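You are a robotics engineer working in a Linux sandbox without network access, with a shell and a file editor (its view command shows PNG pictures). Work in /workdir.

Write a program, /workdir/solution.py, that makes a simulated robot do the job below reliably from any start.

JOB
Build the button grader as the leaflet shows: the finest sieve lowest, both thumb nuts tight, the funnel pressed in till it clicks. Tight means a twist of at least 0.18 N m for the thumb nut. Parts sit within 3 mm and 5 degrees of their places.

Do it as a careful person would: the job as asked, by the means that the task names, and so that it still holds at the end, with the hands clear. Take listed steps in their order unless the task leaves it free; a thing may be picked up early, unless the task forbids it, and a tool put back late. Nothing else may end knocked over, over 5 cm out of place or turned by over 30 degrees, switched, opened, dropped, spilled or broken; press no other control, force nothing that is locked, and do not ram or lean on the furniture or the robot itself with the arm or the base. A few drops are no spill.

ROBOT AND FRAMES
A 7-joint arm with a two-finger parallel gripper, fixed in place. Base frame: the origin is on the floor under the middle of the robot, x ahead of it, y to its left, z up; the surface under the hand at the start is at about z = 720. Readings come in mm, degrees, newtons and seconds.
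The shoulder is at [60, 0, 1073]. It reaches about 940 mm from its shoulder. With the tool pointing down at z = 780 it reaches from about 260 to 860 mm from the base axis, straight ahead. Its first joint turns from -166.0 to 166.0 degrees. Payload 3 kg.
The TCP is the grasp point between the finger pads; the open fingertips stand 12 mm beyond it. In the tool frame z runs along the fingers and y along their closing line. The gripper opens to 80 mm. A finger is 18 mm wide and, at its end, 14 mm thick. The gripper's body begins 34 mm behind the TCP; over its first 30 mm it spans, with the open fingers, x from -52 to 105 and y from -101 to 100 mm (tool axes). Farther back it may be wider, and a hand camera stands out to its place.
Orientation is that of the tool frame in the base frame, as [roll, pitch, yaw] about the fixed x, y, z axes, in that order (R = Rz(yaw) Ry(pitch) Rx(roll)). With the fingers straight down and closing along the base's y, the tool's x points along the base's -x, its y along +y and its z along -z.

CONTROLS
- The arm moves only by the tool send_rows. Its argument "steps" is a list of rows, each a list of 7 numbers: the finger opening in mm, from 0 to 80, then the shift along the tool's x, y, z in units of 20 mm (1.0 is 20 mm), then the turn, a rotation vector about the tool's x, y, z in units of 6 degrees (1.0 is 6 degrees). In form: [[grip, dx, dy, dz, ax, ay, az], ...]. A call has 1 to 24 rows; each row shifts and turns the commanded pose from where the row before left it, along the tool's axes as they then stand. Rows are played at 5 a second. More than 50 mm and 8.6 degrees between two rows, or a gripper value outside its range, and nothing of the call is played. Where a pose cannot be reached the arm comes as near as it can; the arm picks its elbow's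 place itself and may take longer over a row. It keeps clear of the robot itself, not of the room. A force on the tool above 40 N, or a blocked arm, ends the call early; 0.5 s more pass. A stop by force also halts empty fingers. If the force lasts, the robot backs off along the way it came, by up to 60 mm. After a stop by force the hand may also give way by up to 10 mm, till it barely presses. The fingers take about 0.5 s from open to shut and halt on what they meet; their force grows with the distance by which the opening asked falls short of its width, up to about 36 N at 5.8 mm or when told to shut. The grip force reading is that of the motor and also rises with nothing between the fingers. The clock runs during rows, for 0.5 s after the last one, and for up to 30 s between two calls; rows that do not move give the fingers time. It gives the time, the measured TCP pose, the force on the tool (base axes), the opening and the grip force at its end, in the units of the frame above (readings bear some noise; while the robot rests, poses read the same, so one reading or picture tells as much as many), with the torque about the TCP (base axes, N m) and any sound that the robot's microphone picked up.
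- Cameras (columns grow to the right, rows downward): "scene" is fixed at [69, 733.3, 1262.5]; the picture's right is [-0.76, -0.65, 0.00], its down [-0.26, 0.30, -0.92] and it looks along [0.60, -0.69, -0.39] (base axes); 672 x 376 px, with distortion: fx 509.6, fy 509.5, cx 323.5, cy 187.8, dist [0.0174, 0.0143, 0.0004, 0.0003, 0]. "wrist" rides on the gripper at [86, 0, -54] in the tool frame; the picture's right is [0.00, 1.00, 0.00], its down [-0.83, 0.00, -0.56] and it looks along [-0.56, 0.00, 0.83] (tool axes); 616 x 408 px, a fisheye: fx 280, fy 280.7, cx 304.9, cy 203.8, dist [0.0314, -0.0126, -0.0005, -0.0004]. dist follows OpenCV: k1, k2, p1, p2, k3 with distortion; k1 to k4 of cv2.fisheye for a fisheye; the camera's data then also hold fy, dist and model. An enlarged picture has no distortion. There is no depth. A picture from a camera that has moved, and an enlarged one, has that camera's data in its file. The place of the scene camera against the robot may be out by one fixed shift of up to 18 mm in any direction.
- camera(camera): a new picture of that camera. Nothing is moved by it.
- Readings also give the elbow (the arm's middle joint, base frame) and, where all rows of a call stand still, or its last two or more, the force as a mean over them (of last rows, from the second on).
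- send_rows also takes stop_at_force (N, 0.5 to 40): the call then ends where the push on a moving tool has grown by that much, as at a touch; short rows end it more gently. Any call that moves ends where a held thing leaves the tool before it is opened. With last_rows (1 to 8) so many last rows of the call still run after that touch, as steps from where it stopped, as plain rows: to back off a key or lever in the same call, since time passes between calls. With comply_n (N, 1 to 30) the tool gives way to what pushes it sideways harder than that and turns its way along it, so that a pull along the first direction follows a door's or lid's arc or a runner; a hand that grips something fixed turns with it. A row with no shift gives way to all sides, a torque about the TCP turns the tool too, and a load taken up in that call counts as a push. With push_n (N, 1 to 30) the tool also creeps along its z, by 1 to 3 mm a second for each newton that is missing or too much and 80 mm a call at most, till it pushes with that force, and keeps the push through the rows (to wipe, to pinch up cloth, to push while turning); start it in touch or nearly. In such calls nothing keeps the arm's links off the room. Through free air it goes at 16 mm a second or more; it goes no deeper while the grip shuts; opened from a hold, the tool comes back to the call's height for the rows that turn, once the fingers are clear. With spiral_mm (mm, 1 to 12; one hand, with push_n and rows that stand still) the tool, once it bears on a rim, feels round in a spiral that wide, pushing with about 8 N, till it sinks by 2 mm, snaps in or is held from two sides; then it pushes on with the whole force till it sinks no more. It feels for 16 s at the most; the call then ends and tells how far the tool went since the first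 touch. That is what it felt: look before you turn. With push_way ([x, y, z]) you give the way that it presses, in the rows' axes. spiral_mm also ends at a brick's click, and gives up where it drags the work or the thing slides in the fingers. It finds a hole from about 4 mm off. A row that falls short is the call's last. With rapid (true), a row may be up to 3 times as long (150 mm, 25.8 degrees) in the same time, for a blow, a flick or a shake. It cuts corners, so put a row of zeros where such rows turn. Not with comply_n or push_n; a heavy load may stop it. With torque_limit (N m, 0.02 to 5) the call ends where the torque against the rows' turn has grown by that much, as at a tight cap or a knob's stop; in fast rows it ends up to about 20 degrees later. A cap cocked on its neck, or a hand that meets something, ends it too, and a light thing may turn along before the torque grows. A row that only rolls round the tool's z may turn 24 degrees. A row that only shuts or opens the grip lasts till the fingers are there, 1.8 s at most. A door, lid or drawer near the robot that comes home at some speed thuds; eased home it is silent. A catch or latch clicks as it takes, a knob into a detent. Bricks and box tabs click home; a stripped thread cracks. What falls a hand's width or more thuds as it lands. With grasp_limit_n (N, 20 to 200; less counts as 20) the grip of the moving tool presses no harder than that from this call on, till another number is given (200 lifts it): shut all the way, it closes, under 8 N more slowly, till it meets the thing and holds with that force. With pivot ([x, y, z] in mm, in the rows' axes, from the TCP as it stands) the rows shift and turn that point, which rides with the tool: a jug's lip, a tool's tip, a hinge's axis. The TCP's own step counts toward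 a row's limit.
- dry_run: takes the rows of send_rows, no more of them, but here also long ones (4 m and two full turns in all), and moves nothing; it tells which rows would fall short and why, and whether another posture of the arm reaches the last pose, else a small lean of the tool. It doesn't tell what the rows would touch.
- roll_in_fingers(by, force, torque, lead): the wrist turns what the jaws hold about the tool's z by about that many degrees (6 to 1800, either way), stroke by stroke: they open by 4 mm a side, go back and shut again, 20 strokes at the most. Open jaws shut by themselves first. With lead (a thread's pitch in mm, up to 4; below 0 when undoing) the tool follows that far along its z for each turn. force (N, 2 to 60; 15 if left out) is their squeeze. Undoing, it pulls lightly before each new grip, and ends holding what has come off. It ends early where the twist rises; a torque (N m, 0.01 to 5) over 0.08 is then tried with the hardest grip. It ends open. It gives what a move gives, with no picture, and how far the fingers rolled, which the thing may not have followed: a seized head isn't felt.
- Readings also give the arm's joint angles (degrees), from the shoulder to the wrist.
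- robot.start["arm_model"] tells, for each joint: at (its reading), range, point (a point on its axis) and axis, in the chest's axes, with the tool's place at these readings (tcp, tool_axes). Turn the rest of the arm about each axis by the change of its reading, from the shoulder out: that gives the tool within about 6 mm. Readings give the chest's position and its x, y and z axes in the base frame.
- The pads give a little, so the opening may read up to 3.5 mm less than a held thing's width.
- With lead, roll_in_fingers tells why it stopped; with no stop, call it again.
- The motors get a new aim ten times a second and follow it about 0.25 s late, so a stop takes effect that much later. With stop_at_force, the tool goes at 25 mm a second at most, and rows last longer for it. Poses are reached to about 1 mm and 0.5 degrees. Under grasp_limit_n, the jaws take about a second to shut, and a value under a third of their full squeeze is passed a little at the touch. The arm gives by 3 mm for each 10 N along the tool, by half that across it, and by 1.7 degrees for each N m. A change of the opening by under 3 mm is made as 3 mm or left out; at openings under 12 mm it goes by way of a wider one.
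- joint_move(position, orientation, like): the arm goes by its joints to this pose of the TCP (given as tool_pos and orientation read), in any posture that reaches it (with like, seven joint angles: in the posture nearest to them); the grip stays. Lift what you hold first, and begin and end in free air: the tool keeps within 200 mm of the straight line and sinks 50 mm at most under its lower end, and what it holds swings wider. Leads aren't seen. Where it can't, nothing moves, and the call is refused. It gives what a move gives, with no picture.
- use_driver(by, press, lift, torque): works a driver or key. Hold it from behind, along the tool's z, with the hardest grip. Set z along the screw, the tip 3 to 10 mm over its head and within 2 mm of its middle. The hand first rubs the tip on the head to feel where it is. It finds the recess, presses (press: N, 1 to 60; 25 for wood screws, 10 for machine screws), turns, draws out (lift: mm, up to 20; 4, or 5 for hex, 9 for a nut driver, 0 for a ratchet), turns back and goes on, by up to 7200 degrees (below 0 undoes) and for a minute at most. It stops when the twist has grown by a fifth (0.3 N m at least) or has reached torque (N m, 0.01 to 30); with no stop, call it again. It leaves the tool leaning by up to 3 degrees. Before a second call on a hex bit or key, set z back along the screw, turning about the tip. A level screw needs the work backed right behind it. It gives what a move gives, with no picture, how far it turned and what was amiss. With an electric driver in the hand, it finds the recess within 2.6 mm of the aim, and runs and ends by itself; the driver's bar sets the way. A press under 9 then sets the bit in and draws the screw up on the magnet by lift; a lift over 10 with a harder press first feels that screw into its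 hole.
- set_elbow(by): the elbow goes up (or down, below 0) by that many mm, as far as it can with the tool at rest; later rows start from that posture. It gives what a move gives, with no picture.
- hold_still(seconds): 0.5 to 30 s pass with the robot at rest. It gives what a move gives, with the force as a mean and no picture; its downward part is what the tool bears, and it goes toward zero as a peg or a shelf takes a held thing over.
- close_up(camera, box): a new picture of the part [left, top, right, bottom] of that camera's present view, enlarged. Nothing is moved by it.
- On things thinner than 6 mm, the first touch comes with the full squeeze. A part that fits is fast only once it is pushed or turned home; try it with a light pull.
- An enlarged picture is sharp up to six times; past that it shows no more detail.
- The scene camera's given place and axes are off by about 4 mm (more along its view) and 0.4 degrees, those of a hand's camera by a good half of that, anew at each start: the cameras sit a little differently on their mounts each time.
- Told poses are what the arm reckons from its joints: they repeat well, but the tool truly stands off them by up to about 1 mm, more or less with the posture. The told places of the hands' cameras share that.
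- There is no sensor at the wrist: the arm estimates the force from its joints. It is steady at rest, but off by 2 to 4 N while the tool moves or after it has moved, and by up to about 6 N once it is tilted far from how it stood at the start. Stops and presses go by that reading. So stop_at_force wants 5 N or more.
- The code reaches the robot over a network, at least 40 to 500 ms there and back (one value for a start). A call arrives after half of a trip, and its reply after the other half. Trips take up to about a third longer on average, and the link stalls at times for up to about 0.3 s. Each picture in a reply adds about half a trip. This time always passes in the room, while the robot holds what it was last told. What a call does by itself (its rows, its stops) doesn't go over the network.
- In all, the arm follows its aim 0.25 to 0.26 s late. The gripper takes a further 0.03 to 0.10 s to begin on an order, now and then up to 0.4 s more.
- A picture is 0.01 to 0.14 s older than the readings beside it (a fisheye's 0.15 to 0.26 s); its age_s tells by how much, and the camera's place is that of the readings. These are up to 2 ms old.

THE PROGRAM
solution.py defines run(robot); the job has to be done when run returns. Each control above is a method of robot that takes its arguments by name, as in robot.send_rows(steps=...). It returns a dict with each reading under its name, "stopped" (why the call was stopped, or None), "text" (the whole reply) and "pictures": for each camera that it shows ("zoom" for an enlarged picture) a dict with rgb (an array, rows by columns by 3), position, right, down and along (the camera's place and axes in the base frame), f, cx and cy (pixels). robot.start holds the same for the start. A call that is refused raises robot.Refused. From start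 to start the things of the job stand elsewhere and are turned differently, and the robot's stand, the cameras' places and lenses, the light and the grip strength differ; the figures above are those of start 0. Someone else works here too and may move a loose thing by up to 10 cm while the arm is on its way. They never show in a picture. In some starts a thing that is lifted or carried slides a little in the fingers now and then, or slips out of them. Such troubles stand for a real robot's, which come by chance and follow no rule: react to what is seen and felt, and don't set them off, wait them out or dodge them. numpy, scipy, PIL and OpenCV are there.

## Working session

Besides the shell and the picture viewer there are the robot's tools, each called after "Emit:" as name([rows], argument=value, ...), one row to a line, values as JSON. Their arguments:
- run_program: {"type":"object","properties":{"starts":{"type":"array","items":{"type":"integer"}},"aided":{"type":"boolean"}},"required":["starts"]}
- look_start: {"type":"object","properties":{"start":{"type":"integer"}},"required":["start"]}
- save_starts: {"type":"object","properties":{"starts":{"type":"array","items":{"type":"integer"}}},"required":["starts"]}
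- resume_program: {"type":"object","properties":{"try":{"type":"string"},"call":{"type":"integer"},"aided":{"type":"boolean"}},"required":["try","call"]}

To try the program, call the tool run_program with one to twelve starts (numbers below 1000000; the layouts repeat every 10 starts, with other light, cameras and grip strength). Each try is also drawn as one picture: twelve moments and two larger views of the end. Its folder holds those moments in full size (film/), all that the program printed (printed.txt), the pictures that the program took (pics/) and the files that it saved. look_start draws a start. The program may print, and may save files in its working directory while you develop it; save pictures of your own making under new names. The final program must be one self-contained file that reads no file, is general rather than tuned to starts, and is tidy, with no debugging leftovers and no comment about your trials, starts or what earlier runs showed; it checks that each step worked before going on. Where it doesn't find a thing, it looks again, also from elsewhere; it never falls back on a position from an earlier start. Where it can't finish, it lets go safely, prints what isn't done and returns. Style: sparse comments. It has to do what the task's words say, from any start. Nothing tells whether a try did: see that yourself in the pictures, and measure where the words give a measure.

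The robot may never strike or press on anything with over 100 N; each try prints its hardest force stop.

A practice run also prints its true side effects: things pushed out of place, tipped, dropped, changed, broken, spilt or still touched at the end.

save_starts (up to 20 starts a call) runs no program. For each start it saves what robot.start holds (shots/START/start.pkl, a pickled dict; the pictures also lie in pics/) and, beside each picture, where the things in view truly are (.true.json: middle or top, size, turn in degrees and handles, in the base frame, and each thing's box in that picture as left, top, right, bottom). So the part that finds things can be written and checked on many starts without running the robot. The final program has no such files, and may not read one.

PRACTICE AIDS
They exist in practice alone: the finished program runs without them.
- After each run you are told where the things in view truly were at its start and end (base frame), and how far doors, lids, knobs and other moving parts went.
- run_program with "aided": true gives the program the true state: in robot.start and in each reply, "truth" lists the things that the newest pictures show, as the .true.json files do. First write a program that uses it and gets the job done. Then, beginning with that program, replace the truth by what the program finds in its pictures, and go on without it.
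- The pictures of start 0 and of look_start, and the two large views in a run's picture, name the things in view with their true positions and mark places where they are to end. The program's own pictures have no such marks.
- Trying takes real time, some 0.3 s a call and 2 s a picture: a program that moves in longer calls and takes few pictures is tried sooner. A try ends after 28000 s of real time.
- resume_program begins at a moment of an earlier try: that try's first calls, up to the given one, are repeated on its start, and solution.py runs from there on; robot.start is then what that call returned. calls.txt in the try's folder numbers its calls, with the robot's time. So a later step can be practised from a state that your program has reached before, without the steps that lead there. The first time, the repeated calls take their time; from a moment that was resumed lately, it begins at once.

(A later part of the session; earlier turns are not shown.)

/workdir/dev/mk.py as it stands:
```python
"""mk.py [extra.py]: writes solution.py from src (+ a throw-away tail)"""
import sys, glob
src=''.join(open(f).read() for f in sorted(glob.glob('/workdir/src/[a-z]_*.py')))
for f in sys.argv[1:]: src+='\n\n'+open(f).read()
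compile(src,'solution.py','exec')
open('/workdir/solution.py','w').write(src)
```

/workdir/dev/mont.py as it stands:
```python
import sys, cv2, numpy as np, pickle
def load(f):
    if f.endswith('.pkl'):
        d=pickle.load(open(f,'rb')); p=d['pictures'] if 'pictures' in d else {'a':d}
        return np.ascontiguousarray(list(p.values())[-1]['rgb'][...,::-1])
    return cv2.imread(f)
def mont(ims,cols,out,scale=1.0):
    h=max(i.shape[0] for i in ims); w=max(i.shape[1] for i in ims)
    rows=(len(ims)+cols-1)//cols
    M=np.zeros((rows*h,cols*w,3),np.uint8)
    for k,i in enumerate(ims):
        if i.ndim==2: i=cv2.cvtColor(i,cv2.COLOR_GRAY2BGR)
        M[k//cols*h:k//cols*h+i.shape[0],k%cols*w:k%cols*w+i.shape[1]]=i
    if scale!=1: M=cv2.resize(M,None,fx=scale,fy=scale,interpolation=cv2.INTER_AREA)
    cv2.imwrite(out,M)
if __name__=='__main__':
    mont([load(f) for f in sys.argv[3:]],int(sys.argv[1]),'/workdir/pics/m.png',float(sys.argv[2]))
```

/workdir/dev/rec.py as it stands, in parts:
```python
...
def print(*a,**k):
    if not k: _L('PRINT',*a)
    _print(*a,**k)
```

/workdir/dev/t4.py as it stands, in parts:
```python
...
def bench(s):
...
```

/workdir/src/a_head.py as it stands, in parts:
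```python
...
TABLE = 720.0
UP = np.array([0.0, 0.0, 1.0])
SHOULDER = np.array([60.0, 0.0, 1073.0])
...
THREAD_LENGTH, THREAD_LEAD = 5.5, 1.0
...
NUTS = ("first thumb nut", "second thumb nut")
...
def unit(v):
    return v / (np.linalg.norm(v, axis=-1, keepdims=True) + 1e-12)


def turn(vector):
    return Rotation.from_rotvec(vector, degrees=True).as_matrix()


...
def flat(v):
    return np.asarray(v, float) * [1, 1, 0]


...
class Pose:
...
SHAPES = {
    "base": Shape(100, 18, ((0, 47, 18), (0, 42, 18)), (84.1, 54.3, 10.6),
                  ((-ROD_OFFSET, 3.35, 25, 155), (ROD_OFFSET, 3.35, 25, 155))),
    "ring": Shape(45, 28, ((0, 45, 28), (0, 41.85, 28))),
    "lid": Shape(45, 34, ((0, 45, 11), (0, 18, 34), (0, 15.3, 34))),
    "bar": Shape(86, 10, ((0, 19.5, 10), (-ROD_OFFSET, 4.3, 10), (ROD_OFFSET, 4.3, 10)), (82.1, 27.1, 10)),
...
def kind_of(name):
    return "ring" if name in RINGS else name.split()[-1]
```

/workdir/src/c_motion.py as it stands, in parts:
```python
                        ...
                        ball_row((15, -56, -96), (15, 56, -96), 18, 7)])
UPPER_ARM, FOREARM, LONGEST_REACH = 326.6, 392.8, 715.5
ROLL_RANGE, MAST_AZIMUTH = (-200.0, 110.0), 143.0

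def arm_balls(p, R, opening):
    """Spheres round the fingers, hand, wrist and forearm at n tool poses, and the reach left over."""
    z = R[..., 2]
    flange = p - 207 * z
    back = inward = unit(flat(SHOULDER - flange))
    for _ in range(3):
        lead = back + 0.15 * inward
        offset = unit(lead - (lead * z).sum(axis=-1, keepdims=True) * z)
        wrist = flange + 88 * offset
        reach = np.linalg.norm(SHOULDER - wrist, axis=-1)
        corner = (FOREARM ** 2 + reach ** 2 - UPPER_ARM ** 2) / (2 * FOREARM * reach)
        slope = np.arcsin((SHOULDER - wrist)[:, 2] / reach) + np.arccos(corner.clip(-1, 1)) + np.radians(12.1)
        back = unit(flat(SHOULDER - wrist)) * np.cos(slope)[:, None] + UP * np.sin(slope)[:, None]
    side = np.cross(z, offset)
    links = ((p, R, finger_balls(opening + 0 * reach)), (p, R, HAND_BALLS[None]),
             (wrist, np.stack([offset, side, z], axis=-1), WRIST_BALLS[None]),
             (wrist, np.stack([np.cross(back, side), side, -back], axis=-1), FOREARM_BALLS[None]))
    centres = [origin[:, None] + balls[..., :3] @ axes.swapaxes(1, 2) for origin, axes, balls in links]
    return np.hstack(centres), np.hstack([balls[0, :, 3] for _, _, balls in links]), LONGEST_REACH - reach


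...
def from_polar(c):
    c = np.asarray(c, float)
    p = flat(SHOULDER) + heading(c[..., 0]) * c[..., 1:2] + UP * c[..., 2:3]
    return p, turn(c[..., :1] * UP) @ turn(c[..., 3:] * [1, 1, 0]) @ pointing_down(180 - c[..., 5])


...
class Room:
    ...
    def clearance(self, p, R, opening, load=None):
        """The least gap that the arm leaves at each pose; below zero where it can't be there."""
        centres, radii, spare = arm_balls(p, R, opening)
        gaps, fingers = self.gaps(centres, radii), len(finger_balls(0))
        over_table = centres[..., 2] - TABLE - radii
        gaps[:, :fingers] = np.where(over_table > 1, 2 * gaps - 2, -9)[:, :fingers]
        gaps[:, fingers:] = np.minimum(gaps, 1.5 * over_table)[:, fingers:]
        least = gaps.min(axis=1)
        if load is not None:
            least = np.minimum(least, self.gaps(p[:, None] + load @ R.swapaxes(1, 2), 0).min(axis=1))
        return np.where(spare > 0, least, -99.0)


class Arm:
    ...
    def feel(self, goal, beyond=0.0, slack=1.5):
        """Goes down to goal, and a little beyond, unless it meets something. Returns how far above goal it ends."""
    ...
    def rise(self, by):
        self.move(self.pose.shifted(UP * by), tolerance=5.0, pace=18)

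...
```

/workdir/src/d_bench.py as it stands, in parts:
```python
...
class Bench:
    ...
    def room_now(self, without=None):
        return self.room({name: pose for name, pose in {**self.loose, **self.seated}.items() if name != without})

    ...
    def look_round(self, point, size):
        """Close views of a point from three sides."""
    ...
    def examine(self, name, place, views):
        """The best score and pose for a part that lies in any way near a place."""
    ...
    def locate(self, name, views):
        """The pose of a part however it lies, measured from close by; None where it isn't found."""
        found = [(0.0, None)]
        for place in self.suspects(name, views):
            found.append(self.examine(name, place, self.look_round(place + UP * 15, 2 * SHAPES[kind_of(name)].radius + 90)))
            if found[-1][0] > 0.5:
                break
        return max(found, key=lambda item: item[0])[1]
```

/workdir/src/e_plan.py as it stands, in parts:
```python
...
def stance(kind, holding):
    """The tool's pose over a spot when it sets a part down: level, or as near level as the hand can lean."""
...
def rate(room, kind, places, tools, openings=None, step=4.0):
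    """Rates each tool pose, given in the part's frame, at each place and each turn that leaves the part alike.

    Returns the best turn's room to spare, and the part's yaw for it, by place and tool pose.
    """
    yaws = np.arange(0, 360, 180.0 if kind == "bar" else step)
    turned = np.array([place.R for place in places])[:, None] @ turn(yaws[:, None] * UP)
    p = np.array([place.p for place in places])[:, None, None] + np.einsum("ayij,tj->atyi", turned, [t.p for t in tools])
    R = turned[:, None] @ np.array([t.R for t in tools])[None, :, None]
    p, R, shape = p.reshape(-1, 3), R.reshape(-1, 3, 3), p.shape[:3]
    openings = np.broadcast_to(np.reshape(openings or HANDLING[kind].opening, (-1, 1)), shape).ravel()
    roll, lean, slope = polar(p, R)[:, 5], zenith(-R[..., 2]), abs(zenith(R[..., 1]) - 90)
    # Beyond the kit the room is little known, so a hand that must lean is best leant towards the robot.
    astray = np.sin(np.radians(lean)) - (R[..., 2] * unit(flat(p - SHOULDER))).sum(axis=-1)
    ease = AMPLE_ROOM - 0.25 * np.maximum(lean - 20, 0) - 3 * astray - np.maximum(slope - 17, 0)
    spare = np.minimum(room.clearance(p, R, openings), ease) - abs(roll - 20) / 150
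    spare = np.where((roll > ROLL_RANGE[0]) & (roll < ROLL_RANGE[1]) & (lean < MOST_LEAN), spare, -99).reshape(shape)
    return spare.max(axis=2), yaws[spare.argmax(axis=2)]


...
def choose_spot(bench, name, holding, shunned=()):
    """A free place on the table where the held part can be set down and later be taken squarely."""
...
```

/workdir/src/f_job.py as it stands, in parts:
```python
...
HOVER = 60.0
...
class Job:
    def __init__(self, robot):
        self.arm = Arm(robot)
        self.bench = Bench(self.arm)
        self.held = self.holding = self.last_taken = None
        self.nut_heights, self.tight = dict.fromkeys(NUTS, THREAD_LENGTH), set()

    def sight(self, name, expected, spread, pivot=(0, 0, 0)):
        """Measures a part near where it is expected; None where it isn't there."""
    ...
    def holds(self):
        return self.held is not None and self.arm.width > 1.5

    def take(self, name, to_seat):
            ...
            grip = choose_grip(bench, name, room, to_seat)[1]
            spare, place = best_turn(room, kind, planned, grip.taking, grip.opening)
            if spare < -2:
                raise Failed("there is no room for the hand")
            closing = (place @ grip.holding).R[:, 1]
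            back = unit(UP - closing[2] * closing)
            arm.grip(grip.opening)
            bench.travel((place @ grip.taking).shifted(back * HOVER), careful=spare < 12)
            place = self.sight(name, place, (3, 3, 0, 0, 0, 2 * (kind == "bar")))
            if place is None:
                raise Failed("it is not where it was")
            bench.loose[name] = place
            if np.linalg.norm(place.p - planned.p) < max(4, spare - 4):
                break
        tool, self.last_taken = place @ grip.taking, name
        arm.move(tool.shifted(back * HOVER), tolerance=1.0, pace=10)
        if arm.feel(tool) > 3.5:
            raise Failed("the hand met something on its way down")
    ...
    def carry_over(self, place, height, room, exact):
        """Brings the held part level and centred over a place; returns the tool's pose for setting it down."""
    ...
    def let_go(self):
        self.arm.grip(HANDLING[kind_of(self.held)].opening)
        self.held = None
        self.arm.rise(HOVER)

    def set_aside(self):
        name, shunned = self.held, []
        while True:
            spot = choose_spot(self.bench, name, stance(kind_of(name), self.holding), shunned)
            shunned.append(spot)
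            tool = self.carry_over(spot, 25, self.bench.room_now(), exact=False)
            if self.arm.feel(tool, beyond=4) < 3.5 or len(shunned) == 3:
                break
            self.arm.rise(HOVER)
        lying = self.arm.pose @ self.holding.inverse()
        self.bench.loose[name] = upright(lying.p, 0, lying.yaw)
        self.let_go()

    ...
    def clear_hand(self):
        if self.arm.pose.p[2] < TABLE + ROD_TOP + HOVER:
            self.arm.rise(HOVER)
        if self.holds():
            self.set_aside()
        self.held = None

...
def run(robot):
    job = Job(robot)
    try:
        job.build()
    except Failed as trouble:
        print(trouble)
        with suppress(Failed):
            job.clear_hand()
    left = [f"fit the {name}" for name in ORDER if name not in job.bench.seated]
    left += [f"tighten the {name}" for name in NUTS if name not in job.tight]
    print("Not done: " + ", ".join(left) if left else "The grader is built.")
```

```bash
cd /workdir && cat dev/showfit.py | head -30; cat dev/crop.py | head -30
```

```text
import sys; sys.path.insert(0,'/workdir/dev')
from crop import *
ims=[]
for a in sys.argv[1:]:
    r,v=a.split(':'); tags,kind,p0,spread,pivot,s,p=pickle.load(open(f'/workdir/runs/{r}/fit{int(v):03d}.pkl','rb'))
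    V=view(r,tags[-1]); pose=Pose(*p); im=np.ascontiguousarray(V.rgb[...,::-1])
    pts=SHAPES[kind].edges(pose.inverse().points(V.camera()[0]))[0]
    for x in V.project(pose.points(pts)): cv2.circle(im,(int(x[0]*16),int(x[1]*16)),20,(255,0,255),-1,cv2.LINE_AA,4)
    ims.append(im)
mont(ims,2,'/workdir/pics/m.png')
import sys,pickle,numpy as np,cv2
sys.path.insert(0,'/workdir/dev')
from mont import mont
exec(''.join(open(f).read() for f in sorted(__import__('glob').glob('/workdir/src/[a-z]_*.py'))))
def view(run,tag):
    d=pickle.load(open(f'/workdir/runs/{run}/v{tag:03d}.pkl','rb'))
    return View(d['pictures']['w'],Pose(np.array(d['tool_pos']),Rotation.from_euler('xyz',d['orientation'],degrees=True).as_matrix()),d['gripper_width'],d['mount'])
def drop(s,n,run='025'):
    d=pickle.load(open(f'/workdir/runs/{run}_start{s}/snap_drop{n}.pkl','rb'))
    d['V']=[view(f'{run}_start{s}',t) for t in d['views']]
    T={}
    for t in d['views']:
        try: L=pickle.load(open(f'/workdir/runs/{run}_start{s}/t{t:03d}.pkl','rb'))
        except FileNotFoundError: continue
        for x in L: T[(x['name'],tuple(np.round(np.array(x['centre'])/25)))]=x
    name=d['name']; c=[t for t in T.values() if t['name']==name or 'nut' in name and 'nut' in t['name']]
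    known=[Pose(*p).p for p in list(d['loose'].values())+list(d['seated'].values())]
    if 'nut' in name: c=[t for t in c if all(np.linalg.norm(t['centre']-k-UP*7)>8 for k in known)] 
    d['t']=min(c,key=lambda t:np.linalg.norm(flat(t['centre']-d['lost']))) if c else None
    return d
if __name__=='__main__':
    ims=[]
    for a in sys.argv[1:]:
        d=drop(*map(int,a.split(':'))); c=np.array(d['t']['centre']); out=[]
        for v in d['V']:
            px=v.project(c); r=v.f[0]*SHAPES[kind_of(d['name'])].radius*1.7/np.linalg.norm(c-v.camera()[0])
            if sample(v.open,px[None,None])[0,0]>.9:
                out.append((r,cv2.resize(cv2.getRectSubPix(np.ascontiguousarray(v.rgb[...,::-1]),(int(2*r),int(2*r)),tuple(map(float,px))),(300,300),interpolation=cv2.INTER_CUBIC)))
        out=[o[1] for o in sorted(out,key=lambda o:-o[0])[:2]]; ims+=out+[np.zeros((300,300,3),np.uint8)]*(2-len(out))
    mont(ims,4,'/workdir/pics/m.png')
```

```bash
cd /workdir && python dev/showfit.py 027_start68:58 027_start68:82 2>&1 | tail -3; ls runs/027_start68/fit*
```

```text
runs/027_start68/fit000.pkl
runs/027_start68/fit014.pkl
runs/027_start68/fit038.pkl
runs/027_start68/fit040.pkl
runs/027_start68/fit058.pkl
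runs/027_start68/fit082.pkl
```

View /workdir/pics/m.png

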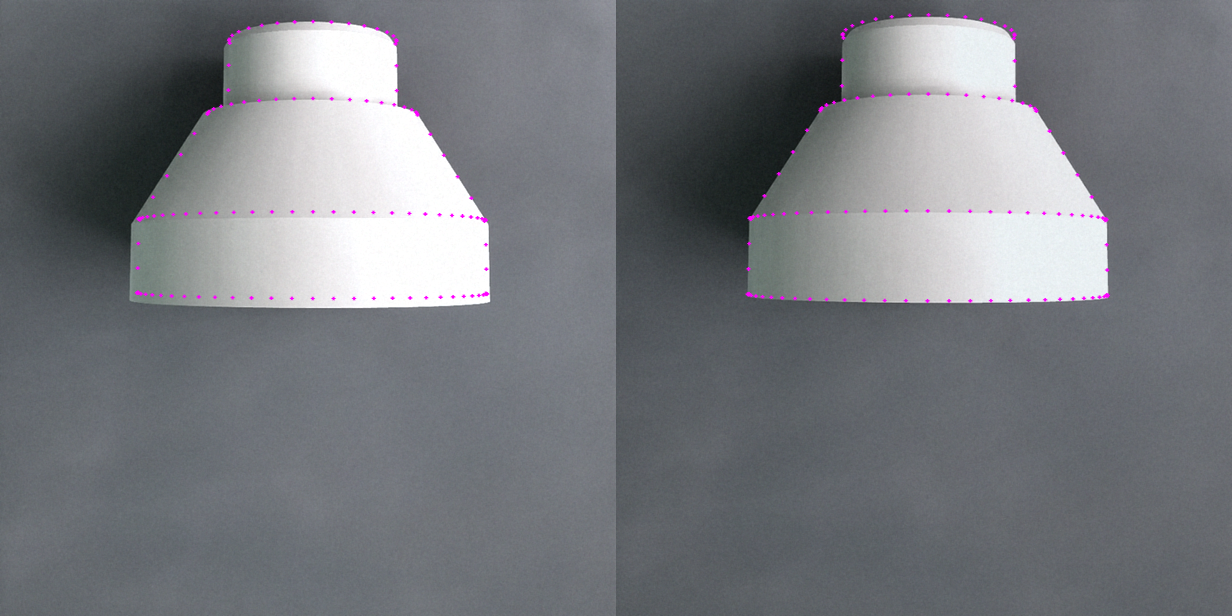

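```bash
cd /workdir && cp -r src src_v027 && python - <<'E'
import re
def sub(f,a,b):
    s=open(f).read(); assert s.count(a)==1,(f,a,s.count(a)); open(f,'w').write(s.replace(a,b))
sub('src/c_motion.py','''def arm_balls(p, R, opening):
    """Spheres round the fingers, hand, wrist and forearm at n tool poses, and the reach left over."""
    z = R[..., 2]
    flange = p - 207 * z
    back = inward = unit(flat(SHOULDER - flange))
    for _ in range(3):
        lead = back + 0.15 * inward
        offset = unit(lead - (lead * z).sum(axis=-1, keepdims=True) * z)
        wrist = flange + 88 * offset
        reach = np.linalg.norm(SHOULDER - wrist, axis=-1)
        corner = (FOREARM ** 2 + reach ** 2 - UPPER_ARM ** 2) / (2 * FOREARM * reach)
        slope = np.arcsin((SHOULDER - wrist)[:, 2] / reach) + np.arccos(corner.clip(-1, 1)) + np.radians(12.1)
        back = unit(flat(SHOULDER - wrist)) * np.cos(slope)[:, None] + UP * np.sin(slope)[:, None]
    side = np.cross(z, offset)
''','''def wrist_place(flange, z, lead):
    """The wrist when it stands off the flange towards lead: that offset, the way to the elbow, the reach."""
    offset = unit(lead - dot(lead, z)[:, None] * z)
    to_shoulder = SHOULDER - flange - WRIST_OFFSET * offset
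    reach = np.linalg.norm(to_shoulder, axis=-1)
    corner = (FOREARM ** 2 + reach ** 2 - UPPER_ARM ** 2) / (2 * FOREARM * reach)
    slope = np.arcsin(to_shoulder[:, 2] / reach) + np.arccos(corner.clip(-1, 1)) + np.radians(12.1)
    return offset, unit(flat(to_shoulder)) * np.cos(slope)[:, None] + UP * np.sin(slope)[:, None], reach


def arm_balls(p, R, opening):
    """Spheres round the fingers, hand, wrist and forearm at n tool poses, and which poses the arm can take."""
    z = R[..., 2]
    flange = p - 207 * z
    inward = unit(flat(SHOULDER - flange))
    offset, back, reach = wrist_place(flange, z, inward)
    overbent = np.maximum(0, -dot(back, offset))
    for _ in range(2):
        offset, back, reach = wrist_place(flange, z, back + (0.15 + 1.5 * overbent[:, None]) * inward)
    # The wrist bends back only a little past straight, and not at all while the hand leans aside.
    possible = (reach < LONGEST_REACH) & (overbent <= np.maximum(0, 0.4 - abs(dot(z, np.cross(UP, inward)))))
    wrist, side = flange + WRIST_OFFSET * offset, np.cross(z, offset)
''')
sub('src/c_motion.py','for _, _, balls in links]), LONGEST_REACH - reach','for _, _, balls in links]), possible')
sub('src/c_motion.py','UPPER_ARM, FOREARM, LONGEST_REACH = 326.6, 392.8, 715.5','UPPER_ARM, FOREARM, WRIST_OFFSET, LONGEST_REACH = 326.6, 392.8, 88.0, 715.5')
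sub('src/c_motion.py','centres, radii, spare = arm_balls','centres, radii, possible = arm_balls')
sub('src/c_motion.py','np.where(spare > 0, least, -99.0)','np.where(possible, least, -99.0)')
sub('src/a_head.py','''def turn(vector):''','''def dot(a, b):
    return (a * b).sum(axis=-1)


def turn(vector):''')
sub('src/e_plan.py','(R[..., 2] * unit(flat(p - SHOULDER))).sum(axis=-1)','dot(R[..., 2], unit(flat(p - SHOULDER)))')
sub('src/f_job.py','''            place = self.sight(name, place, (3, 3, 0, 0, 0, 2 * (kind == "bar")))
''','''            toppled = 2 * (place.tilt > 3)
            place = self.sight(name, place, (3, 3, toppled, toppled, toppled, 2 * (kind == "bar")))
''')
sub('src/f_job.py','''        name, shunned = self.held, []
        while True:
            spot = choose_spot(self.bench, name, stance(kind_of(name), self.holding), shunned)
            shunned.append(spot)
            tool = self.carry_over(spot, 25, self.bench.room_now(), exact=False)
            if self.arm.feel(tool, beyond=4) < 3.5 or len(shunned) == 3:
                break
            self.arm.rise(HOVER)
        lying''','''        name = self.held
        while True:
            self.spots_tried.append(choose_spot(self.bench, name, stance(kind_of(name), self.holding), self.spots_tried))
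            tool = self.carry_over(self.spots_tried[-1], 25, self.bench.room_now(), exact=False)
            if self.arm.feel(tool, beyond=4) < 3.5 or len(self.spots_tried) > 3:
                break
            self.arm.rise(HOVER)
        self.spots_tried.clear()
        lying''')
sub('src/f_job.py','''        self.nut_heights, self.tight = dict.fromkeys(NUTS, THREAD_LENGTH), set()
''','''        self.nut_heights, self.tight, self.spots_tried = dict.fromkeys(NUTS, THREAD_LENGTH), set(), []
''')
sub('src/f_job.py','''        self.held = None

    def pick_up_fallen''','''        self.held = None

    def retire(self):
        """Leaves the hand empty and clear; a part that can't be carried off is lowered where it is."""
        with suppress(Failed):
            self.clear_hand()
        with suppress(Failed):
            if self.holds():
                self.arm.feel(Pose(flat(self.arm.pose.p) + UP * TABLE, self.arm.pose.R))
                self.let_go()

    def pick_up_fallen''')
sub('src/f_job.py','''        with suppress(Failed):
            job.clear_hand()
''','''        job.retire()
''')
sub('src/d_bench.py','''            found.append(self.examine(name, place, self.look_round(place + UP * 15, 2 * SHAPES[kind_of(name)].radius + 90)))
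            if found[-1][0] > 0.5:
                break
''','''            close = self.look_round(place + UP * 15, 2 * SHAPES[kind_of(name)].radius + 90)
            score, pose = self.examine(name, place, close)
            found.append((score * 0.9 ** len(found), pose))
            if score > 0.45:
                break
''')
E
cat > /tmp/t.py <<'E'
import sys; sys.path.insert(0,'/workdir/dev')
from crop import *
np.set_printoptions(precision=2,suppress=True,linewidth=160)
for r in (330,400,450,500,600,700,780):
    row=[]
    for z in (735,800,900,1050):
        ok=[]
        for lat in (0,20):
            L=np.arange(-52,53,2.0); c=np.stack([0*L,0*L+r,0*L+z,0*L+lat,-L,0*L],-1); p,R=from_polar(c)
            poss=arm_balls(p,R,50)[2]; out=np.degrees(np.arcsin(R[:,0,2]))
            ok.append(f'{out[poss].min():4.0f}..{out[poss].max():3.0f}' if poss.any() else '   none  ')
        row.append(' '.join(ok))
    print(r,' | '.join(row))
E
python /tmp/t.py
```

```text
330  -52..  8  -50..  0 |  -52.. 16  -50..  8 |  -52.. 30  -50.. 23 |  -52.. 52  -50.. 50
400  -52.. 14  -50..  4 |  -52.. 20  -50.. 10 |  -52.. 32  -50.. 22 |  -52.. 52  -50.. 49
450  -52.. 18  -50..  8 |  -52.. 24  -50.. 14 |  -52.. 34  -50.. 23 |  -52.. 52  -50.. 45
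500  -52.. 22  -50.. 12 |  -52.. 26  -50.. 16 |  -52.. 36  -50.. 25 |  -52.. 52  -50.. 43
600  -50.. 30  -47.. 20 |  -52.. 34  -50.. 22 |  -52.. 40  -50.. 29 |  -46.. 52  -47.. 45
700  -24.. 40  -22.. 27 |  -26.. 42  -23.. 29 |  -26.. 48  -25.. 37 |  -18.. 52  -18.. 49
780   -2.. 48    0.. 35 |   -4.. 50   -4.. 39 |   -6.. 52   -4.. 43 |    2.. 52    2.. 50
```

```bash
cd /workdir && python dev/mk.py dev/rec.py dev/x_drop3.py
```

```text
(no output)
```

Emit:
run_program(starts=[66,67,68,69], aided=true)

```text
start 66: the program ran to its end; ended at 1741 s after 793 calls; force stops 0; side effects: none; picture: runs/028_start66/film.png
truly, at the start (base frame, mm): catch pan middle [484.0, 589.0, 734.0], turned -42.0 degrees; blue sieve middle [478.0, 259.0, 734.0], turned 125.0 degrees; green sieve middle [241.0, 556.0, 734.0], turned -122.0 degrees; yellow sieve middle [866.0, 272.0, 734.0], turned 120.0 degrees; orange sieve middle [380.0, 477.0, 734.0], turned -142.0 degrees; red sieve middle [735.0, 310.0, 734.0], turned 48.0 degrees; sieve lid middle [429.0, 720.0, 737.0], turned 60.0 degrees; clamp bar middle [646.0, 527.0, 725.0], turned -47.0 degrees; thumb nut middle [393.0, 351.0, 727.0], turned 32.0 degrees; thumb nut middle [470.0, 406.0, 727.0], turned 77.0 degrees; funnel middle [757.0, 152.0, 741.0], turned -160.0 degrees
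truly, at the end (base frame, mm): catch pan middle [484.0, 589.0, 734.0], turned -42.0 degrees; blue sieve middle [478.0, 259.0, 734.0], turned 125.0 degrees; green sieve middle [241.0, 556.0, 734.0], turned -122.0 degrees; yellow sieve middle [866.0, 272.0, 734.0], turned 120.0 degrees; orange sieve middle [379.0, 491.0, 734.0], turned -144.0 degrees; red sieve middle [735.0, 310.0, 734.0], turned 48.0 degrees; sieve lid middle [429.0, 720.0, 737.0], turned 60.0 degrees; clamp bar middle [646.0, 527.0, 725.0], turned -47.0 degrees; thumb nut middle [366.0, 437.0, 733.0], turned -154.0 degrees; thumb nut middle [555.0, 319.0, 727.0], turned 50.0 degrees; funnel middle [697.0, 173.0, 741.0], turned 174.0 degrees; leaflet middle [810.0, 580.0, 853.0], turned -44.0 degrees
truly, parts that move: top chest drawer slides from 0 (shut) to 313 (open) mm: 0 at the start, 0 to 0 on the way, 0 at the end
FAIL funnel the arm fell short
first thumb nut -> [393. 352. 720.] [([393.0, 351.0, 727.0], 0), ([555.0, 319.0, 727.0], 0)]
funnel -> [698. 174. 720.] [([697.0, 173.0, 741.0], 0)]
first thumb nut there is no room for the hand
first thumb nut there is no room for the hand
first thumb nut there is no room for the hand

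start 67: the program crashed; ended at 796 s after 352 calls; force stops 0; side effects: none; picture: runs/028_start67/film.png
truly, at the start (base frame, mm): catch pan middle [503.0, 466.0, 734.0], turned -38.0 degrees; blue sieve middle [695.0, 193.0, 734.0], turned -56.0 degrees; green sieve middle [341.0, 456.0, 734.0], turned -144.0 degrees; yellow sieve middle [854.0, 175.0, 734.0], turned -48.0 degrees; orange sieve middle [455.0, 264.0, 734.0], turned 108.0 degrees; red sieve middle [772.0, 343.0, 734.0], turned 47.0 degrees; sieve lid middle [439.0, 604.0, 737.0], turned -38.0 degrees; clamp bar middle [654.0, 510.0, 725.0], turned -25.0 degrees; thumb nut middle [582.0, 627.0, 727.0], turned -72.0 degrees; thumb nut middle [560.0, 217.0, 727.0], turned -15.0 degrees; funnel middle [736.0, 87.0, 741.0], turned -133.0 degrees
truly, at the end (base frame, mm): catch pan middle [503.0, 466.0, 734.0], turned -38.0 degrees; blue sieve middle [696.0, 193.0, 734.0], turned -55.0 degrees; green sieve middle [341.0, 456.0, 734.0], turned -144.0 degrees; yellow sieve middle [854.0, 175.0, 734.0], turned -48.0 degrees; orange sieve middle [455.0, 264.0, 734.0], turned 108.0 degrees; red sieve middle [772.0, 343.0, 734.0], turned 47.0 degrees; sieve lid middle [439.0, 604.0, 737.0], turned -38.0 degrees; clamp bar middle [654.0, 510.0, 725.0], turned -25.0 degrees; thumb nut middle [582.0, 627.0, 727.0], turned -72.0 degrees; thumb nut middle [639.0, 186.0, 727.0], turned -28.0 degrees; funnel middle [748.0, 109.0, 741.0], turned -175.0 degrees; button centre middle [407.0, 682.0, 725.0], turned -45.0 degrees; button centre middle [368.0, 643.0, 725.0], turned -45.0 degrees; leaflet middle [863.0, 538.0, 853.0], turned -44.0 degrees; button back middle [364.0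, 725.0, 744.0], turned -45.0 degrees; button back middle [325.0, 686.0, 744.0], turned -45.0 degrees
funnel -> [749. 109. 720.] [([748.0, 109.0, 741.0], 0)]
FAIL first thumb nut the arm fell short
Traceback (most recent call last):
  File "solution.py", line 1485, in run
    bench.look_from(*polar(bench.loose[name].p,pointing_down(0))[:2],1000)
    ~~~~~~~~~~~~~~~^^^^^^^^^^^^^^^^^^^^^^^^^^^^^^^^^^^^^^^^^^^^^^^^^^^^^^^
  File "solution.py", line 805, in look_from
    self.travel(Pose(*from_polar([angle, radius, z, 0, 0, roll])))
    ~~~~~~~~~~~^^^^^^^^^^^^^^^^^^^^^^^^^^^^^^^^^^^^^^^^^^^^^^^^^^^
  File "solution.py", line 802, in travel
    self.arm.travel(goal, room, load, careful)
    ~~~~~~~~~~~~~~~^^^^^^^^^^^^^^^^^^^^^^^^^^^
  File "solution.py", line 685, in travel
    self.move(goal)
    ~~~~~~~~~^^^^^^
  File "solution.py", line 654, in move
    raise Failed("the arm fell short")
<run_path>.Failed: the arm fell short

During handling of the above exception, another exception occurred:

Traceback (most recent call last):
  File "solution.py", line 1488, in run
    print('FAIL',name,e); job.held=None; arm.grip(60); arm.rise(100)
                                                       ~~~~~~~~^^^^^
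  File "solution.py", line 666, in rise
    self.move(self.pose.shifted(UP * by), tolerance=5.0, pace=18)
    ~~~~~~~~~^^^^^^^^^^^^^^^^^^^^^^^^^^^^^^^^^^^^^^^^^^^^^^^^^^^^
  File "solution.py", line 654, in move
    raise Failed("the arm fell short")
<run_path>.Failed: the arm fell short

start 68: the program ran to its end; ended at 1969 s after 827 calls; force stops 0; side effects: none; picture: runs/028_start68/film.png
truly, at the start (base frame, mm): catch pan middle [119.0, 734.0, 734.0], turned 9.0 degrees; blue sieve middle [265.0, 542.0, 734.0], turned -21.0 degrees; green sieve middle [7.0, 559.0, 734.0], turned -76.0 degrees; yellow sieve middle [633.0, 462.0, 734.0], turned -98.0 degrees; orange sieve middle [138.0, 609.0, 734.0], turned 1.0 degrees; red sieve middle [483.0, 662.0, 734.0], turned -9.0 degrees; sieve lid middle [-9.0, 741.0, 737.0], turned -96.0 degrees; clamp bar middle [298.0, 764.0, 725.0], turned -8.0 degrees; thumb nut middle [100.0, 487.0, 727.0], turned 16.0 degrees; thumb nut middle [384.0, 538.0, 727.0], turned -177.0 degrees; funnel middle [389.0, 384.0, 741.0], turned 105.0 degrees
truly, at the end (base frame, mm): catch pan middle [118.0, 733.0, 734.0], turned 9.0 degrees; blue sieve middle [310.0, 469.0, 734.0], turned 70.0 degrees; green sieve middle [7.0, 559.0, 734.0], turned -76.0 degrees; yellow sieve middle [136.0, 477.0, 734.0], turned -18.0 degrees; orange sieve middle [138.0, 609.0, 734.0], turned 1.0 degrees; red sieve middle [494.0, 686.0, 734.0], turned -13.0 degrees; sieve lid middle [-9.0, 741.0, 737.0], turned -96.0 degrees; clamp bar middle [298.0, 764.0, 725.0], turned -8.0 degrees; thumb nut middle [315.0, 564.0, 727.0], turned 62.0 degrees; thumb nut middle [471.0, 633.0, 730.0], turned 170.0 degrees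; funnel middle [495.0, 478.0, 741.0], turned 53.0 degrees
funnel -> [473. 479. 720.] [([472.0, 479.0, 741.0], 0)]
first thumb nut there is no room for the hand
first thumb nut -> [216. 564. 720.] [([216.0, 565.0, 727.0], 180), ([384.0, 538.0, 727.0], 0)]
funnel -> [496. 478. 720.] [([495.0, 478.0, 741.0], 0)]
FAIL first thumb nut the arm fell short
yellow sieve -> [136. 477. 720.] [([136.0, 477.0, 734.0], 0)]
FAIL first thumb nut the arm fell short

start 69: the program ran to its end; ended at 2412 s after 1069 calls; force stops 0; side effects: none; picture: runs/028_start69/film.png
truly, at the start (base frame, mm): catch pan middle [590.0, 201.0, 734.0], turned -85.0 degrees; blue sieve middle [596.0, 73.0, 734.0], turned -128.0 degrees; green sieve middle [529.0, 489.0, 734.0], turned 20.0 degrees; yellow sieve middle [791.0, -117.0, 734.0], turned -76.0 degrees; orange sieve middle [638.0, 354.0, 734.0], turned 12.0 degrees; red sieve middle [747.0, 72.0, 734.0], turned 131.0 degrees; sieve lid middle [738.0, 505.0, 737.0], turned -79.0 degrees; clamp bar middle [799.0, 257.0, 725.0], turned 111.0 degrees; thumb nut middle [843.0, 104.0, 727.0], turned 95.0 degrees; thumb nut middle [693.0, -63.0, 727.0], turned -53.0 degrees; funnel middle [448.0, -23.0, 741.0], turned -66.0 degrees
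truly, at the end (base frame, mm): catch pan middle [590.0, 201.0, 734.0], turned -85.0 degrees; blue sieve middle [596.0, 73.0, 734.0], turned -128.0 degrees; green sieve middle [529.0, 489.0, 734.0], turned 20.0 degrees; yellow sieve middle [833.0, -152.0, 734.0], turned -88.0 degrees; orange sieve middle [638.0, 354.0, 734.0], turned 12.0 degrees; red sieve middle [747.0, 72.0, 734.0], turned 131.0 degrees; sieve lid middle [738.0, 505.0, 737.0], turned -79.0 degrees; clamp bar middle [799.0, 257.0, 725.0], turned 111.0 degrees; thumb nut middle [843.0, 104.0, 727.0], turned 95.0 degrees; thumb nut middle [763.0, -74.0, 733.0], turned 65.0 degrees; funnel middle [545.0, -48.0, 741.0], turned 9.0 degrees; leaflet middle [988.0, 134.0, 853.0], turned -92.0 degrees
truly, parts that move: top chest drawer slides from 0 (shut) to 313 (open) mm: 0 at the start, 0 to 0 on the way, 0 at the end
funnel -> [545. -48. 720.] [([544.0, -48.0, 741.0], 0)]
first thumb nut -> [748. -45. 720.] [([843.0, 104.0, 727.0], 0), ([747.0, -46.0, 727.0], 0)]
funnel -> [546. -48. 720.] [([545.0, -48.0, 741.0], 0)]
first thumb nut missing after recovery
first thumb nut missing after recovery
first thumb nut missing after recovery
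```

```bash
cd /workdir && for s in 66 67 68 69; do echo "== $s"; grep -n "examine\|^LOCATED\|^DROP\|^PRINT\|best_turn spare -\|^set_aside" runs/028_start$s/log.txt | sed 's/array//g; s/np.float64//g; s/truth \[.*\], \([0-9]*\)), (\[/T.. \1 [/' | cut -c1-150; done | head -150
```

```text
== 66
46:PRINT FAIL funnel the arm fell short
68:DROP first thumb nut
111:  examine [393.3 351.6 720. ] v 34 0.59 (([393.4, 351.2, 727.2]), 1) T.. 0 [555.0, 319.0, 727.0], 0)]
112:LOCATED first thumb nut ([393.4, 351.2, 727.2], 1) 23s
120:  examine [523.  123.2 720. ] v 40 0.54 (([522.5, 129.5, 741.5]), 180) truth [([522.0, 129.0, 741.0], 180)]
121:LOCATED funnel ([522.5, 129.5, 741.5], 180) 54s
137:set_aside 
184:  examine [650.5 199.7 720. ] v 60 0.56 (([657.3, 213.9, 742.5]), 64) truth [([657.0, 213.0, 742.0], 64)]
185:LOCATED funnel ([657.3, 213.9, 742.5], 64) 51s
198:set_aside 
236:  examine [673.3 192.8 720. ] v 75 0.60 (([673.9, 196.3, 741.6]), 0) truth [([673.0, 195.0, 741.0], 0)]
237:LOCATED funnel ([673.9, 196.3, 741.6], 0) 36s
240:PRINT first thumb nut -> [393. 352. 720.] [([393.0, 351.0, 727.0], 0), ([555.0, 319.0, 727.0], 0)]
257:DROP funnel
301:  examine [684.9 199.8 720. ] v 100 0.57 (([691. , 193.7, 742.5]), 64) truth [([691.0, 193.0, 742.0], 64)]
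302:LOCATED funnel ([691.0, 193.7, 742.5], 64) 43s
316:set_aside 
363:  examine [697.  170.4 720. ] v 117 0.70 (([697.7, 173.9, 741.5]), 0) truth [([697.0, 173.0, 741.0], 0)]
364:LOCATED funnel ([697.7, 173.9, 741.5], 0) 25s
367:PRINT funnel -> [698. 174. 720.] [([697.0, 173.0, 741.0], 0)]
384:DROP first thumb nut
427:  examine [556.  319.2 720. ] v 142 0.63 (([555.7, 319.8, 727.3]), 2) T.. 90 [555.0, 319.0, 727.0], 0)]
428:LOCATED first thumb nut ([555.7, 319.8, 727.3], 2) 14s
437:  examine [373.1 427.8 720. ] v 148 0.00 None T.. 90 [555.0, 319.0, 727.0], 0)]
445:  examine [475.1 409.8 720. ] v 154 0.47 (([399.5, 461.2, 733.3]), 86) T.. 90 [555.0, 319.0, 727.0], 0)]
446:LOCATED second thumb nut ([399.5, 461.2, 733.3], 86) 35s
448:  best_turn spare -13 place [396.1 467.3 732.9] grip [ 4. -0. 13.] tilt 35 world 52 roll 110
449:PRINT first thumb nut there is no room for the hand
487:  examine [556.  319.1 720. ] v 176 0.62 (([556.3, 319.8, 727.4]), 3) T.. 90 [555.0, 319.0, 727.0], 0)]
488:LOCATED first thumb nut ([556.3, 319.8, 727.4], 3) 12s
497:  examine [373.1 427.7 720. ] v 182 0.41 (([416.4, 501.1, 733.3]), 91) T.. 90 [555.0, 319.0, 727.0], 0)]
504:  examine [475.1 409.7 720. ] v 188 0.46 (([399.9, 461.4, 736.5]), 87) T.. 90 [555.0, 319.0, 727.0], 0)]
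505:LOCATED second thumb nut ([399.9, 461.4, 736.5], 87) 33s
507:  best_turn spare -13 place [396.5 467.5 736.1] grip [-6.6 -0.  15.6] tilt 70 world 18 roll -68
508:PRINT first thumb nut there is no room for the hand
545:  examine [556.  319.3 720. ] v 210 0.66 (([555.7, 319.8, 727.1]), 1) T.. 90 [555.0, 319.0, 727.0], 0)]
546:LOCATED first thumb nut ([555.7, 319.8, 727.1], 1) 11s
555:  examine [373.1 427.9 720. ] v 216 0.00 None T.. 90 [555.0, 319.0, 727.0], 0)]
563:  examine [475.1 409.9 720. ] v 222 0.46 (([399.5, 461.3, 733.3]), 87) T.. 90 [555.0, 319.0, 727.0], 0)]
564:LOCATED second thumb nut ([399.5, 461.3, 733.3], 87) 32s
566:  best_turn spare -13 place [396.1 467.4 732.9] grip [-6.6 -0.  15.6] tilt 70 world 17 roll -67
567:PRINT first thumb nut there is no room for the hand
== 67
42:DROP funnel
86:  examine [717.2  96.6 720. ] v 32 0.57 (([707.7, 106.9, 741.7]), 180) truth [([707.0, 107.0, 741.0], 180)]
87:LOCATED funnel ([707.7, 106.9, 741.7], 180) 53s
104:set_aside 
150:  examine [750.2 105.6 720. ] v 52 0.61 (([760.4, 109.5, 742.5]), 64) truth [([760.0, 110.0, 742.0], 64)]
151:LOCATED funnel ([760.4, 109.5, 742.5], 64) 49s
165:set_aside 
203:  examine [749.6 107.5 720. ] v 67 0.67 (([748.8, 108.9, 741.6]), 0) truth [([748.0, 109.0, 741.0], 0)]
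204:LOCATED funnel ([748.8, 108.9, 741.6], 0) 39s
207:PRINT funnel -> [749. 109. 720.] [([748.0, 109.0, 741.0], 0)]
226:DROP first thumb nut
259:  examine [583.2 627.4 720. ] v 87 0.74 (([582.8, 627.4, 727.3]), 2) T.. 0 [639.0, 186.0, 727.0], 0)]
260:LOCATED first thumb nut ([582.8, 627.4, 727.3], 2) 26s
266:PRINT FAIL first thumb nut the arm fell short
== 68
46:DROP funnel
90:  examine [359.8 377.3 720. ] v 32 0.60 (([348. , 373.8, 741.5]), 180) truth [([348.0, 374.0, 741.0], 180)]
91:LOCATED funnel ([348.0, 373.8, 741.5], 180) 49s
108:set_aside 
155:  examine [377.8 393.8 720. ] v 52 0.63 (([367.4, 405.9, 742.4]), 64) truth [([367.0, 406.0, 742.0], 64)]
156:LOCATED funnel ([367.4, 405.9, 742.4], 64) 58s
168:set_aside 
205:  examine [474.5 476.9 720. ] v 67 0.69 (([472.6, 479.2, 741.5]), 0) truth [([472.0, 479.0, 741.0], 0)]
206:LOCATED funnel ([472.6, 479.2, 741.5], 0) 38s
209:PRINT funnel -> [473. 479. 720.] [([472.0, 479.0, 741.0], 0)]
226:DROP first thumb nut
259:  examine [215.7 563.1 720. ] v 87 0.52 (([215.7, 564.5, 727.3]), 179) T.. 180 [384.0, 538.0, 727.0], 0)]
260:LOCATED first thumb nut ([215.7, 564.5, 727.3], 179) 19s
262:  best_turn spare -13 place [215.8 564.4 734.3] grip [ 5.3 -0.  -1.6] tilt 131 world 48 roll -116
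263:PRINT first thumb nut there is no room for the hand
290:  examine [216.  563.2 720. ] v 104 0.53 (([215.8, 564.3, 727. ]), 0) T.. 180 [384.0, 538.0, 727.0], 0)]
291:LOCATED first thumb nut ([215.8, 564.3, 727.0], 0) 13s
293:PRINT first thumb nut -> [216. 564. 720.] [([216.0, 565.0, 727.0], 180), ([384.0, 538.0, 727.0], 0)]
313:DROP funnel
357:  examine [435.  449.3 720. ] v 129 0.58 (([437.2, 448.5, 741.5]), 180) truth [([437.0, 448.0, 741.0], 180)]
358:LOCATED funnel ([437.2, 448.5, 741.5], 180) 30s
376:set_aside 
424:  examine [481.5 462.8 720. ] v 149 0.61 (([483.6, 476.3, 742.5]), 64) truth [([483.0, 476.0, 742.0], 64)]
425:LOCATED funnel ([483.6, 476.3, 742.5], 64) 34s
438:set_aside 
483:  examine [497.1 475.6 720. ] v 166 0.61 (([495.7, 478.1, 741.6]), 0) truth [([495.0, 478.0, 741.0], 0)]
484:LOCATED funnel ([495.7, 478.1, 741.6], 0) 24s
487:PRINT funnel -> [496. 478. 720.] [([495.0, 478.0, 741.0], 0)]
511:PRINT FAIL first thumb nut the arm fell short
534:DROP yellow sieve
574:  examine [162.2 796.8 720. ] v 193 0.80 (([161.9, 794.8, 751.3]), 24) truth [([162.0, 795.0, 748.0], 24)]
575:LOCATED yellow sieve ([161.9, 794.8, 751.3], 24) 13s
592:set_aside 
625:  examine [135.9 476.8 720. ] v 208 0.82 (([136.1, 476.9, 734.1]), 0) truth [([136.0, 477.0, 734.0], 0)]
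626:LOCATED yellow sieve ([136.1, 476.9, 734.1], 0) 16s
629:PRINT yellow sieve -> [136. 477. 720.] [([136.0, 477.0, 734.0], 0)]
655:PRINT FAIL first thumb nut the arm fell short
== 69
41:DROP funnel
85:  examine [384.3  29.6 720. ] v 32 0.62 (([388.4,  15.7, 741.6]), 180) truth [([388.0, 16.0, 741.0], 180)]
86:LOCATED funnel ([388.4, 15.7, 741.6], 180) 55s
102:set_aside 
148:  examine [469.8 -18.4 720. ] v 52 0.61 (([484.5,  -9. , 742.4]), 64) truth [([484.0, -9.0, 742.0], 64)]
149:LOCATED funnel ([484.5, -9.0, 742.4], 64) 50s
162:set_aside 
198:  examine [543.7 -50.3 720. ] v 67 0.72 (([544.9, -47.5, 741.6]), 0) truth [([544.0, -48.0, 741.0], 0)]
199:LOCATED funnel ([544.9, -47.5, 741.6], 0) 39s
201:PRINT funnel -> [545. -48. 720.] [([544.0, -48.0, 741.0], 0)]
218:DROP first thumb nut
249:  examine [747.4 -46.6 720. ] v 87 0.68 (([747.7, -45.4, 727.2]), 2) T.. 0 [747.0, -46.0, 727.0], 0)]
250:LOCATED first thumb nut ([747.7, -45.4, 727.2], 2) 21s
253:PRINT first thumb nut -> [748. -45. 720.] [([843.0, 104.0, 727.0], 0), ([747.0, -46.0, 727.0], 0)]
270:DROP funnel
301:  examine [496.1   1.1 720. ] v 107 0.62 (([501.3,  -3.5, 741.6]), 180) truth [([501.0, -4.0, 741.0], 180)]
302:LOCATED funnel ([501.3, -3.5, 741.6], 180) 22s
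318:set_aside 
368:  examine [499.7 -45.3 720. ] v 127 0.60 (([504. , -42.6, 742.5]), 64) truth [([503.0, -43.0, 742.0], 64)]
369:LOCATED funnel ([504.0, -42.6, 742.5], 64) 30s
382:set_aside 
421:  examine [543.6 -50.2 720. ] v 142 0.69 (([545.4, -47.8, 741.6]), 1) truth [([545.0, -48.0, 741.0], 0)]
422:LOCATED funnel ([545.4, -47.8, 741.6], 1) 25s
424:PRINT funnel -> [546. -48. 720.] [([545.0, -48.0, 741.0], 0)]
442:DROP first thumb nut
486:  examine [843.6 103.4 720. ] v 167 0.70 (([843.3, 103.9, 727.1]), 1) T.. 0 [797.0, -104.0, 727.0], 180)]
487:LOCATED first thumb nut ([843.3, 103.9, 727.1], 1) 11s
496:  examine [ 786.2 -101.   720. ] v 173 0.50 (([ 796.9, -103.7,  727.1]), 180) T.. 0 [797.0, -104.0, 727.0], 180)]
497:LOCATED second thumb nut ([796.9, -103.7, 727.1], 180) 19s
517:set_aside 
569:  examine [765.2 -81.5 720. ] v 193 0.00 None T.. 0 [763.0, -74.0, 733.0], 90)]
577:  examine [ 894.2 -158.   720. ] v 199 0.00 None T.. 0 [763.0, -74.0, 733.0], 90)]
585:  examine [ 421.7 -263.   720. ] v 205 0.00 None T.. 0 [763.0, -74.0, 733.0], 90)]
593:  examine [ 769.7 -146.   720. ] v 211 0.00 None T.. 0 [763.0, -74.0, 733.0], 90)]
599:  examine [695.5 210.3 720. ] v 217 0.00 None T.. 0 [763.0, -74.0, 733.0], 90)]
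600:LOCATED second thumb nut None 63s
601:PRINT first thumb nut missing after recovery
640:  examine [763.7 -81.5 720. ] v 239 0.00 None T.. 0 [763.0, -74.0, 733.0], 90)]
648:  examine [ 892.7 -156.5  720. ] v 245 0.00 None T.. 0 [763.0, -74.0, 733.0], 90)]
656:  examine [ 421.7 -264.5  720. ] v 251 0.00 None T.. 0 [763.0, -74.0, 733.0], 90)]
664:  examine [ 769.7 -143.   720. ] v 257 0.00 None T.. 0 [763.0, -74.0, 733.0], 90)]
670:  examine [695.5 210.3 720. ] v 263 0.00 None T.. 0 [763.0, -74.0, 733.0], 90)]
671:LOCATED second thumb nut None 71s
672:PRINT first thumb nut missing after recovery
711:  examine [765.2 -81.5 720. ] v 285 0.00 None T.. 0 [763.0, -74.0, 733.0], 90)]
719:  examine [ 894.2 -158.   720. ] v 291 0.00 None T.. 0 [763.0, -74.0, 733.0], 90)]
727:  examine [ 421.7 -264.5  720. ] v 297 0.00 None T.. 0 [763.0, -74.0, 733.0], 90)]
734:  examine [ 534.2 -311.   720. ] v 303 0.00 None T.. 0 [763.0, -74.0, 733.0], 90)]
742:  examine [695.5 210.2 720. ] v 309 0.00 None T.. 0 [763.0, -74.0, 733.0], 90)]
743:LOCATED second thumb nut None 64s
744:PRINT first thumb nut missing after recovery
```

```bash
cd /workdir && grep -n -B22 "FAIL" runs/028_start67/log.txt | sed 's/F \[.*out of reach, approached as far as the arm can//' | cut -c1-190 | head -30
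```

```text
244-    709.5 joint_move 0  [567.9, 320.0, 1050.7] [-180.0, 0.1, -147.8] F [-0.3, 0.2, -1.1] w 70.3 0.1 
245-    713.0 send_rows 8 {} [393.3, 498.7, 1049.4] [-179.9, 0.0, -124.0] F [0.5, -3.4, -1.8] w 70.3 0.0 
246-    714.1 joint_move 0  [393.4, 498.6, 1049.5] [180.0, 0.0, -124.0] F [-0.2, -1.4, -2.3] w 70.3 0.1 
247-    717.4 send_rows 7 {} [407.8, 315.8, 1070.2] [-179.7, 0.2, -137.8] F [-0.6, 0.0, -1.5] w 70.3 0.0 
248-    720.7 send_rows 6 {} [495.6, 177.4, 1069.2] [179.9, -0.2, -157.9] F [1.0, -1.3, -1.6] w 70.3 0.1 
249-    721.9 joint_move 0  [495.8, 177.7, 1069.4] [179.9, -0.3, -157.9] F [-0.6, -1.9, -1.0] w 70.3 0.1 
250-pick_up_fallen 
251-locate 3 first thumb nut found on table
252-    740.6 send_rows 12 {} [501.4, 530.0, 973.9] [-180.0, -0.1, -129.8] F [-0.6, -1.1, -0.3] w 70.3 0.1 
253-    741.7 joint_move 0  [501.3, 530.1, 973.9] [179.9, 0.0, -129.8] F [-1.0, -0.6, -0.6] w 70.3 0.0 
254-    746.9 send_rows 15 {} [495.3, 600.6, 974.5] [-179.8, 0.1, 139.9] F [0.5, -0.4, -1.0] w 70.3 0.0 
255-    748.0 joint_move 0  [495.3, 600.5, 974.4] [-179.8, 0.1, 140.0] F [-0.4, -1.0, -0.8] w 70.3 0.1 
256-    755.0 send_rows 24 {} [566.0, 542.2, 974.1] [179.6, 0.2, -54.1] F [0.3, -1.0, -0.9] w 70.3 0.0 
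257-    756.2 send_rows 3 {} [572.9, 536.1, 976.1] [-179.7, -0.2, -39.9] F [-1.6, -0.6, -1.0] w 70.3 0.0 
258-    757.7 joint_move 0  [572.2, 536.7, 976.2] [-179.6, 0.0, -40.0] F [-1.0, -0.7, -0.3] w 70.3 0.1 
259-  examine [583.2 627.4 720. ] v 87 0.74 (array([582.8, 627.4, 727.3]), 2) truth [([582.0, 627.0, 727.0], 0), ([639.0, 186.0, 727.0], 0)]
260-LOCATED first thumb nut ([582.8, 627.4, 727.3], 2) 26s
261-    787.8 send_rows 15 {} [580.5, 603.0, 992.8] [-179.8, 0.0, -107.0] : row 11 (row 11: the arm is stretched; short by 3.0 mm and 2.0 degrees)']
262-    788.7 send_rows 6 {} [579.5, 603.4, 993.3] [-179.9, 0.0, -108.6] : row 2 (row 2: the arm is stretched; short by 6.0 mm and 4.0 degrees)']
263-    789.7 send_rows 6 {} [578.6, 604.0, 994.2] [-179.9, 0.0, -110.5] : row 2 (row 2: the arm is stretched; short by 6.0 mm and 4.0 degrees)']
264-    790.7 send_rows 6 {} [577.8, 604.5, 994.1] [-179.9, 0.0, -111.9] : row 2 (row 2: the arm is stretched; short by 6.0 mm and 3.0 degrees)']
265-    791.7 send_rows 5 {} [577.3, 605.7, 994.3] [-179.8, 0.3, -114.1] : row 2 (row 2: the arm is stretched; short by 8.0 mm and 4.0 degrees)']
266:PRINT FAIL first thumb nut the arm fell short
```

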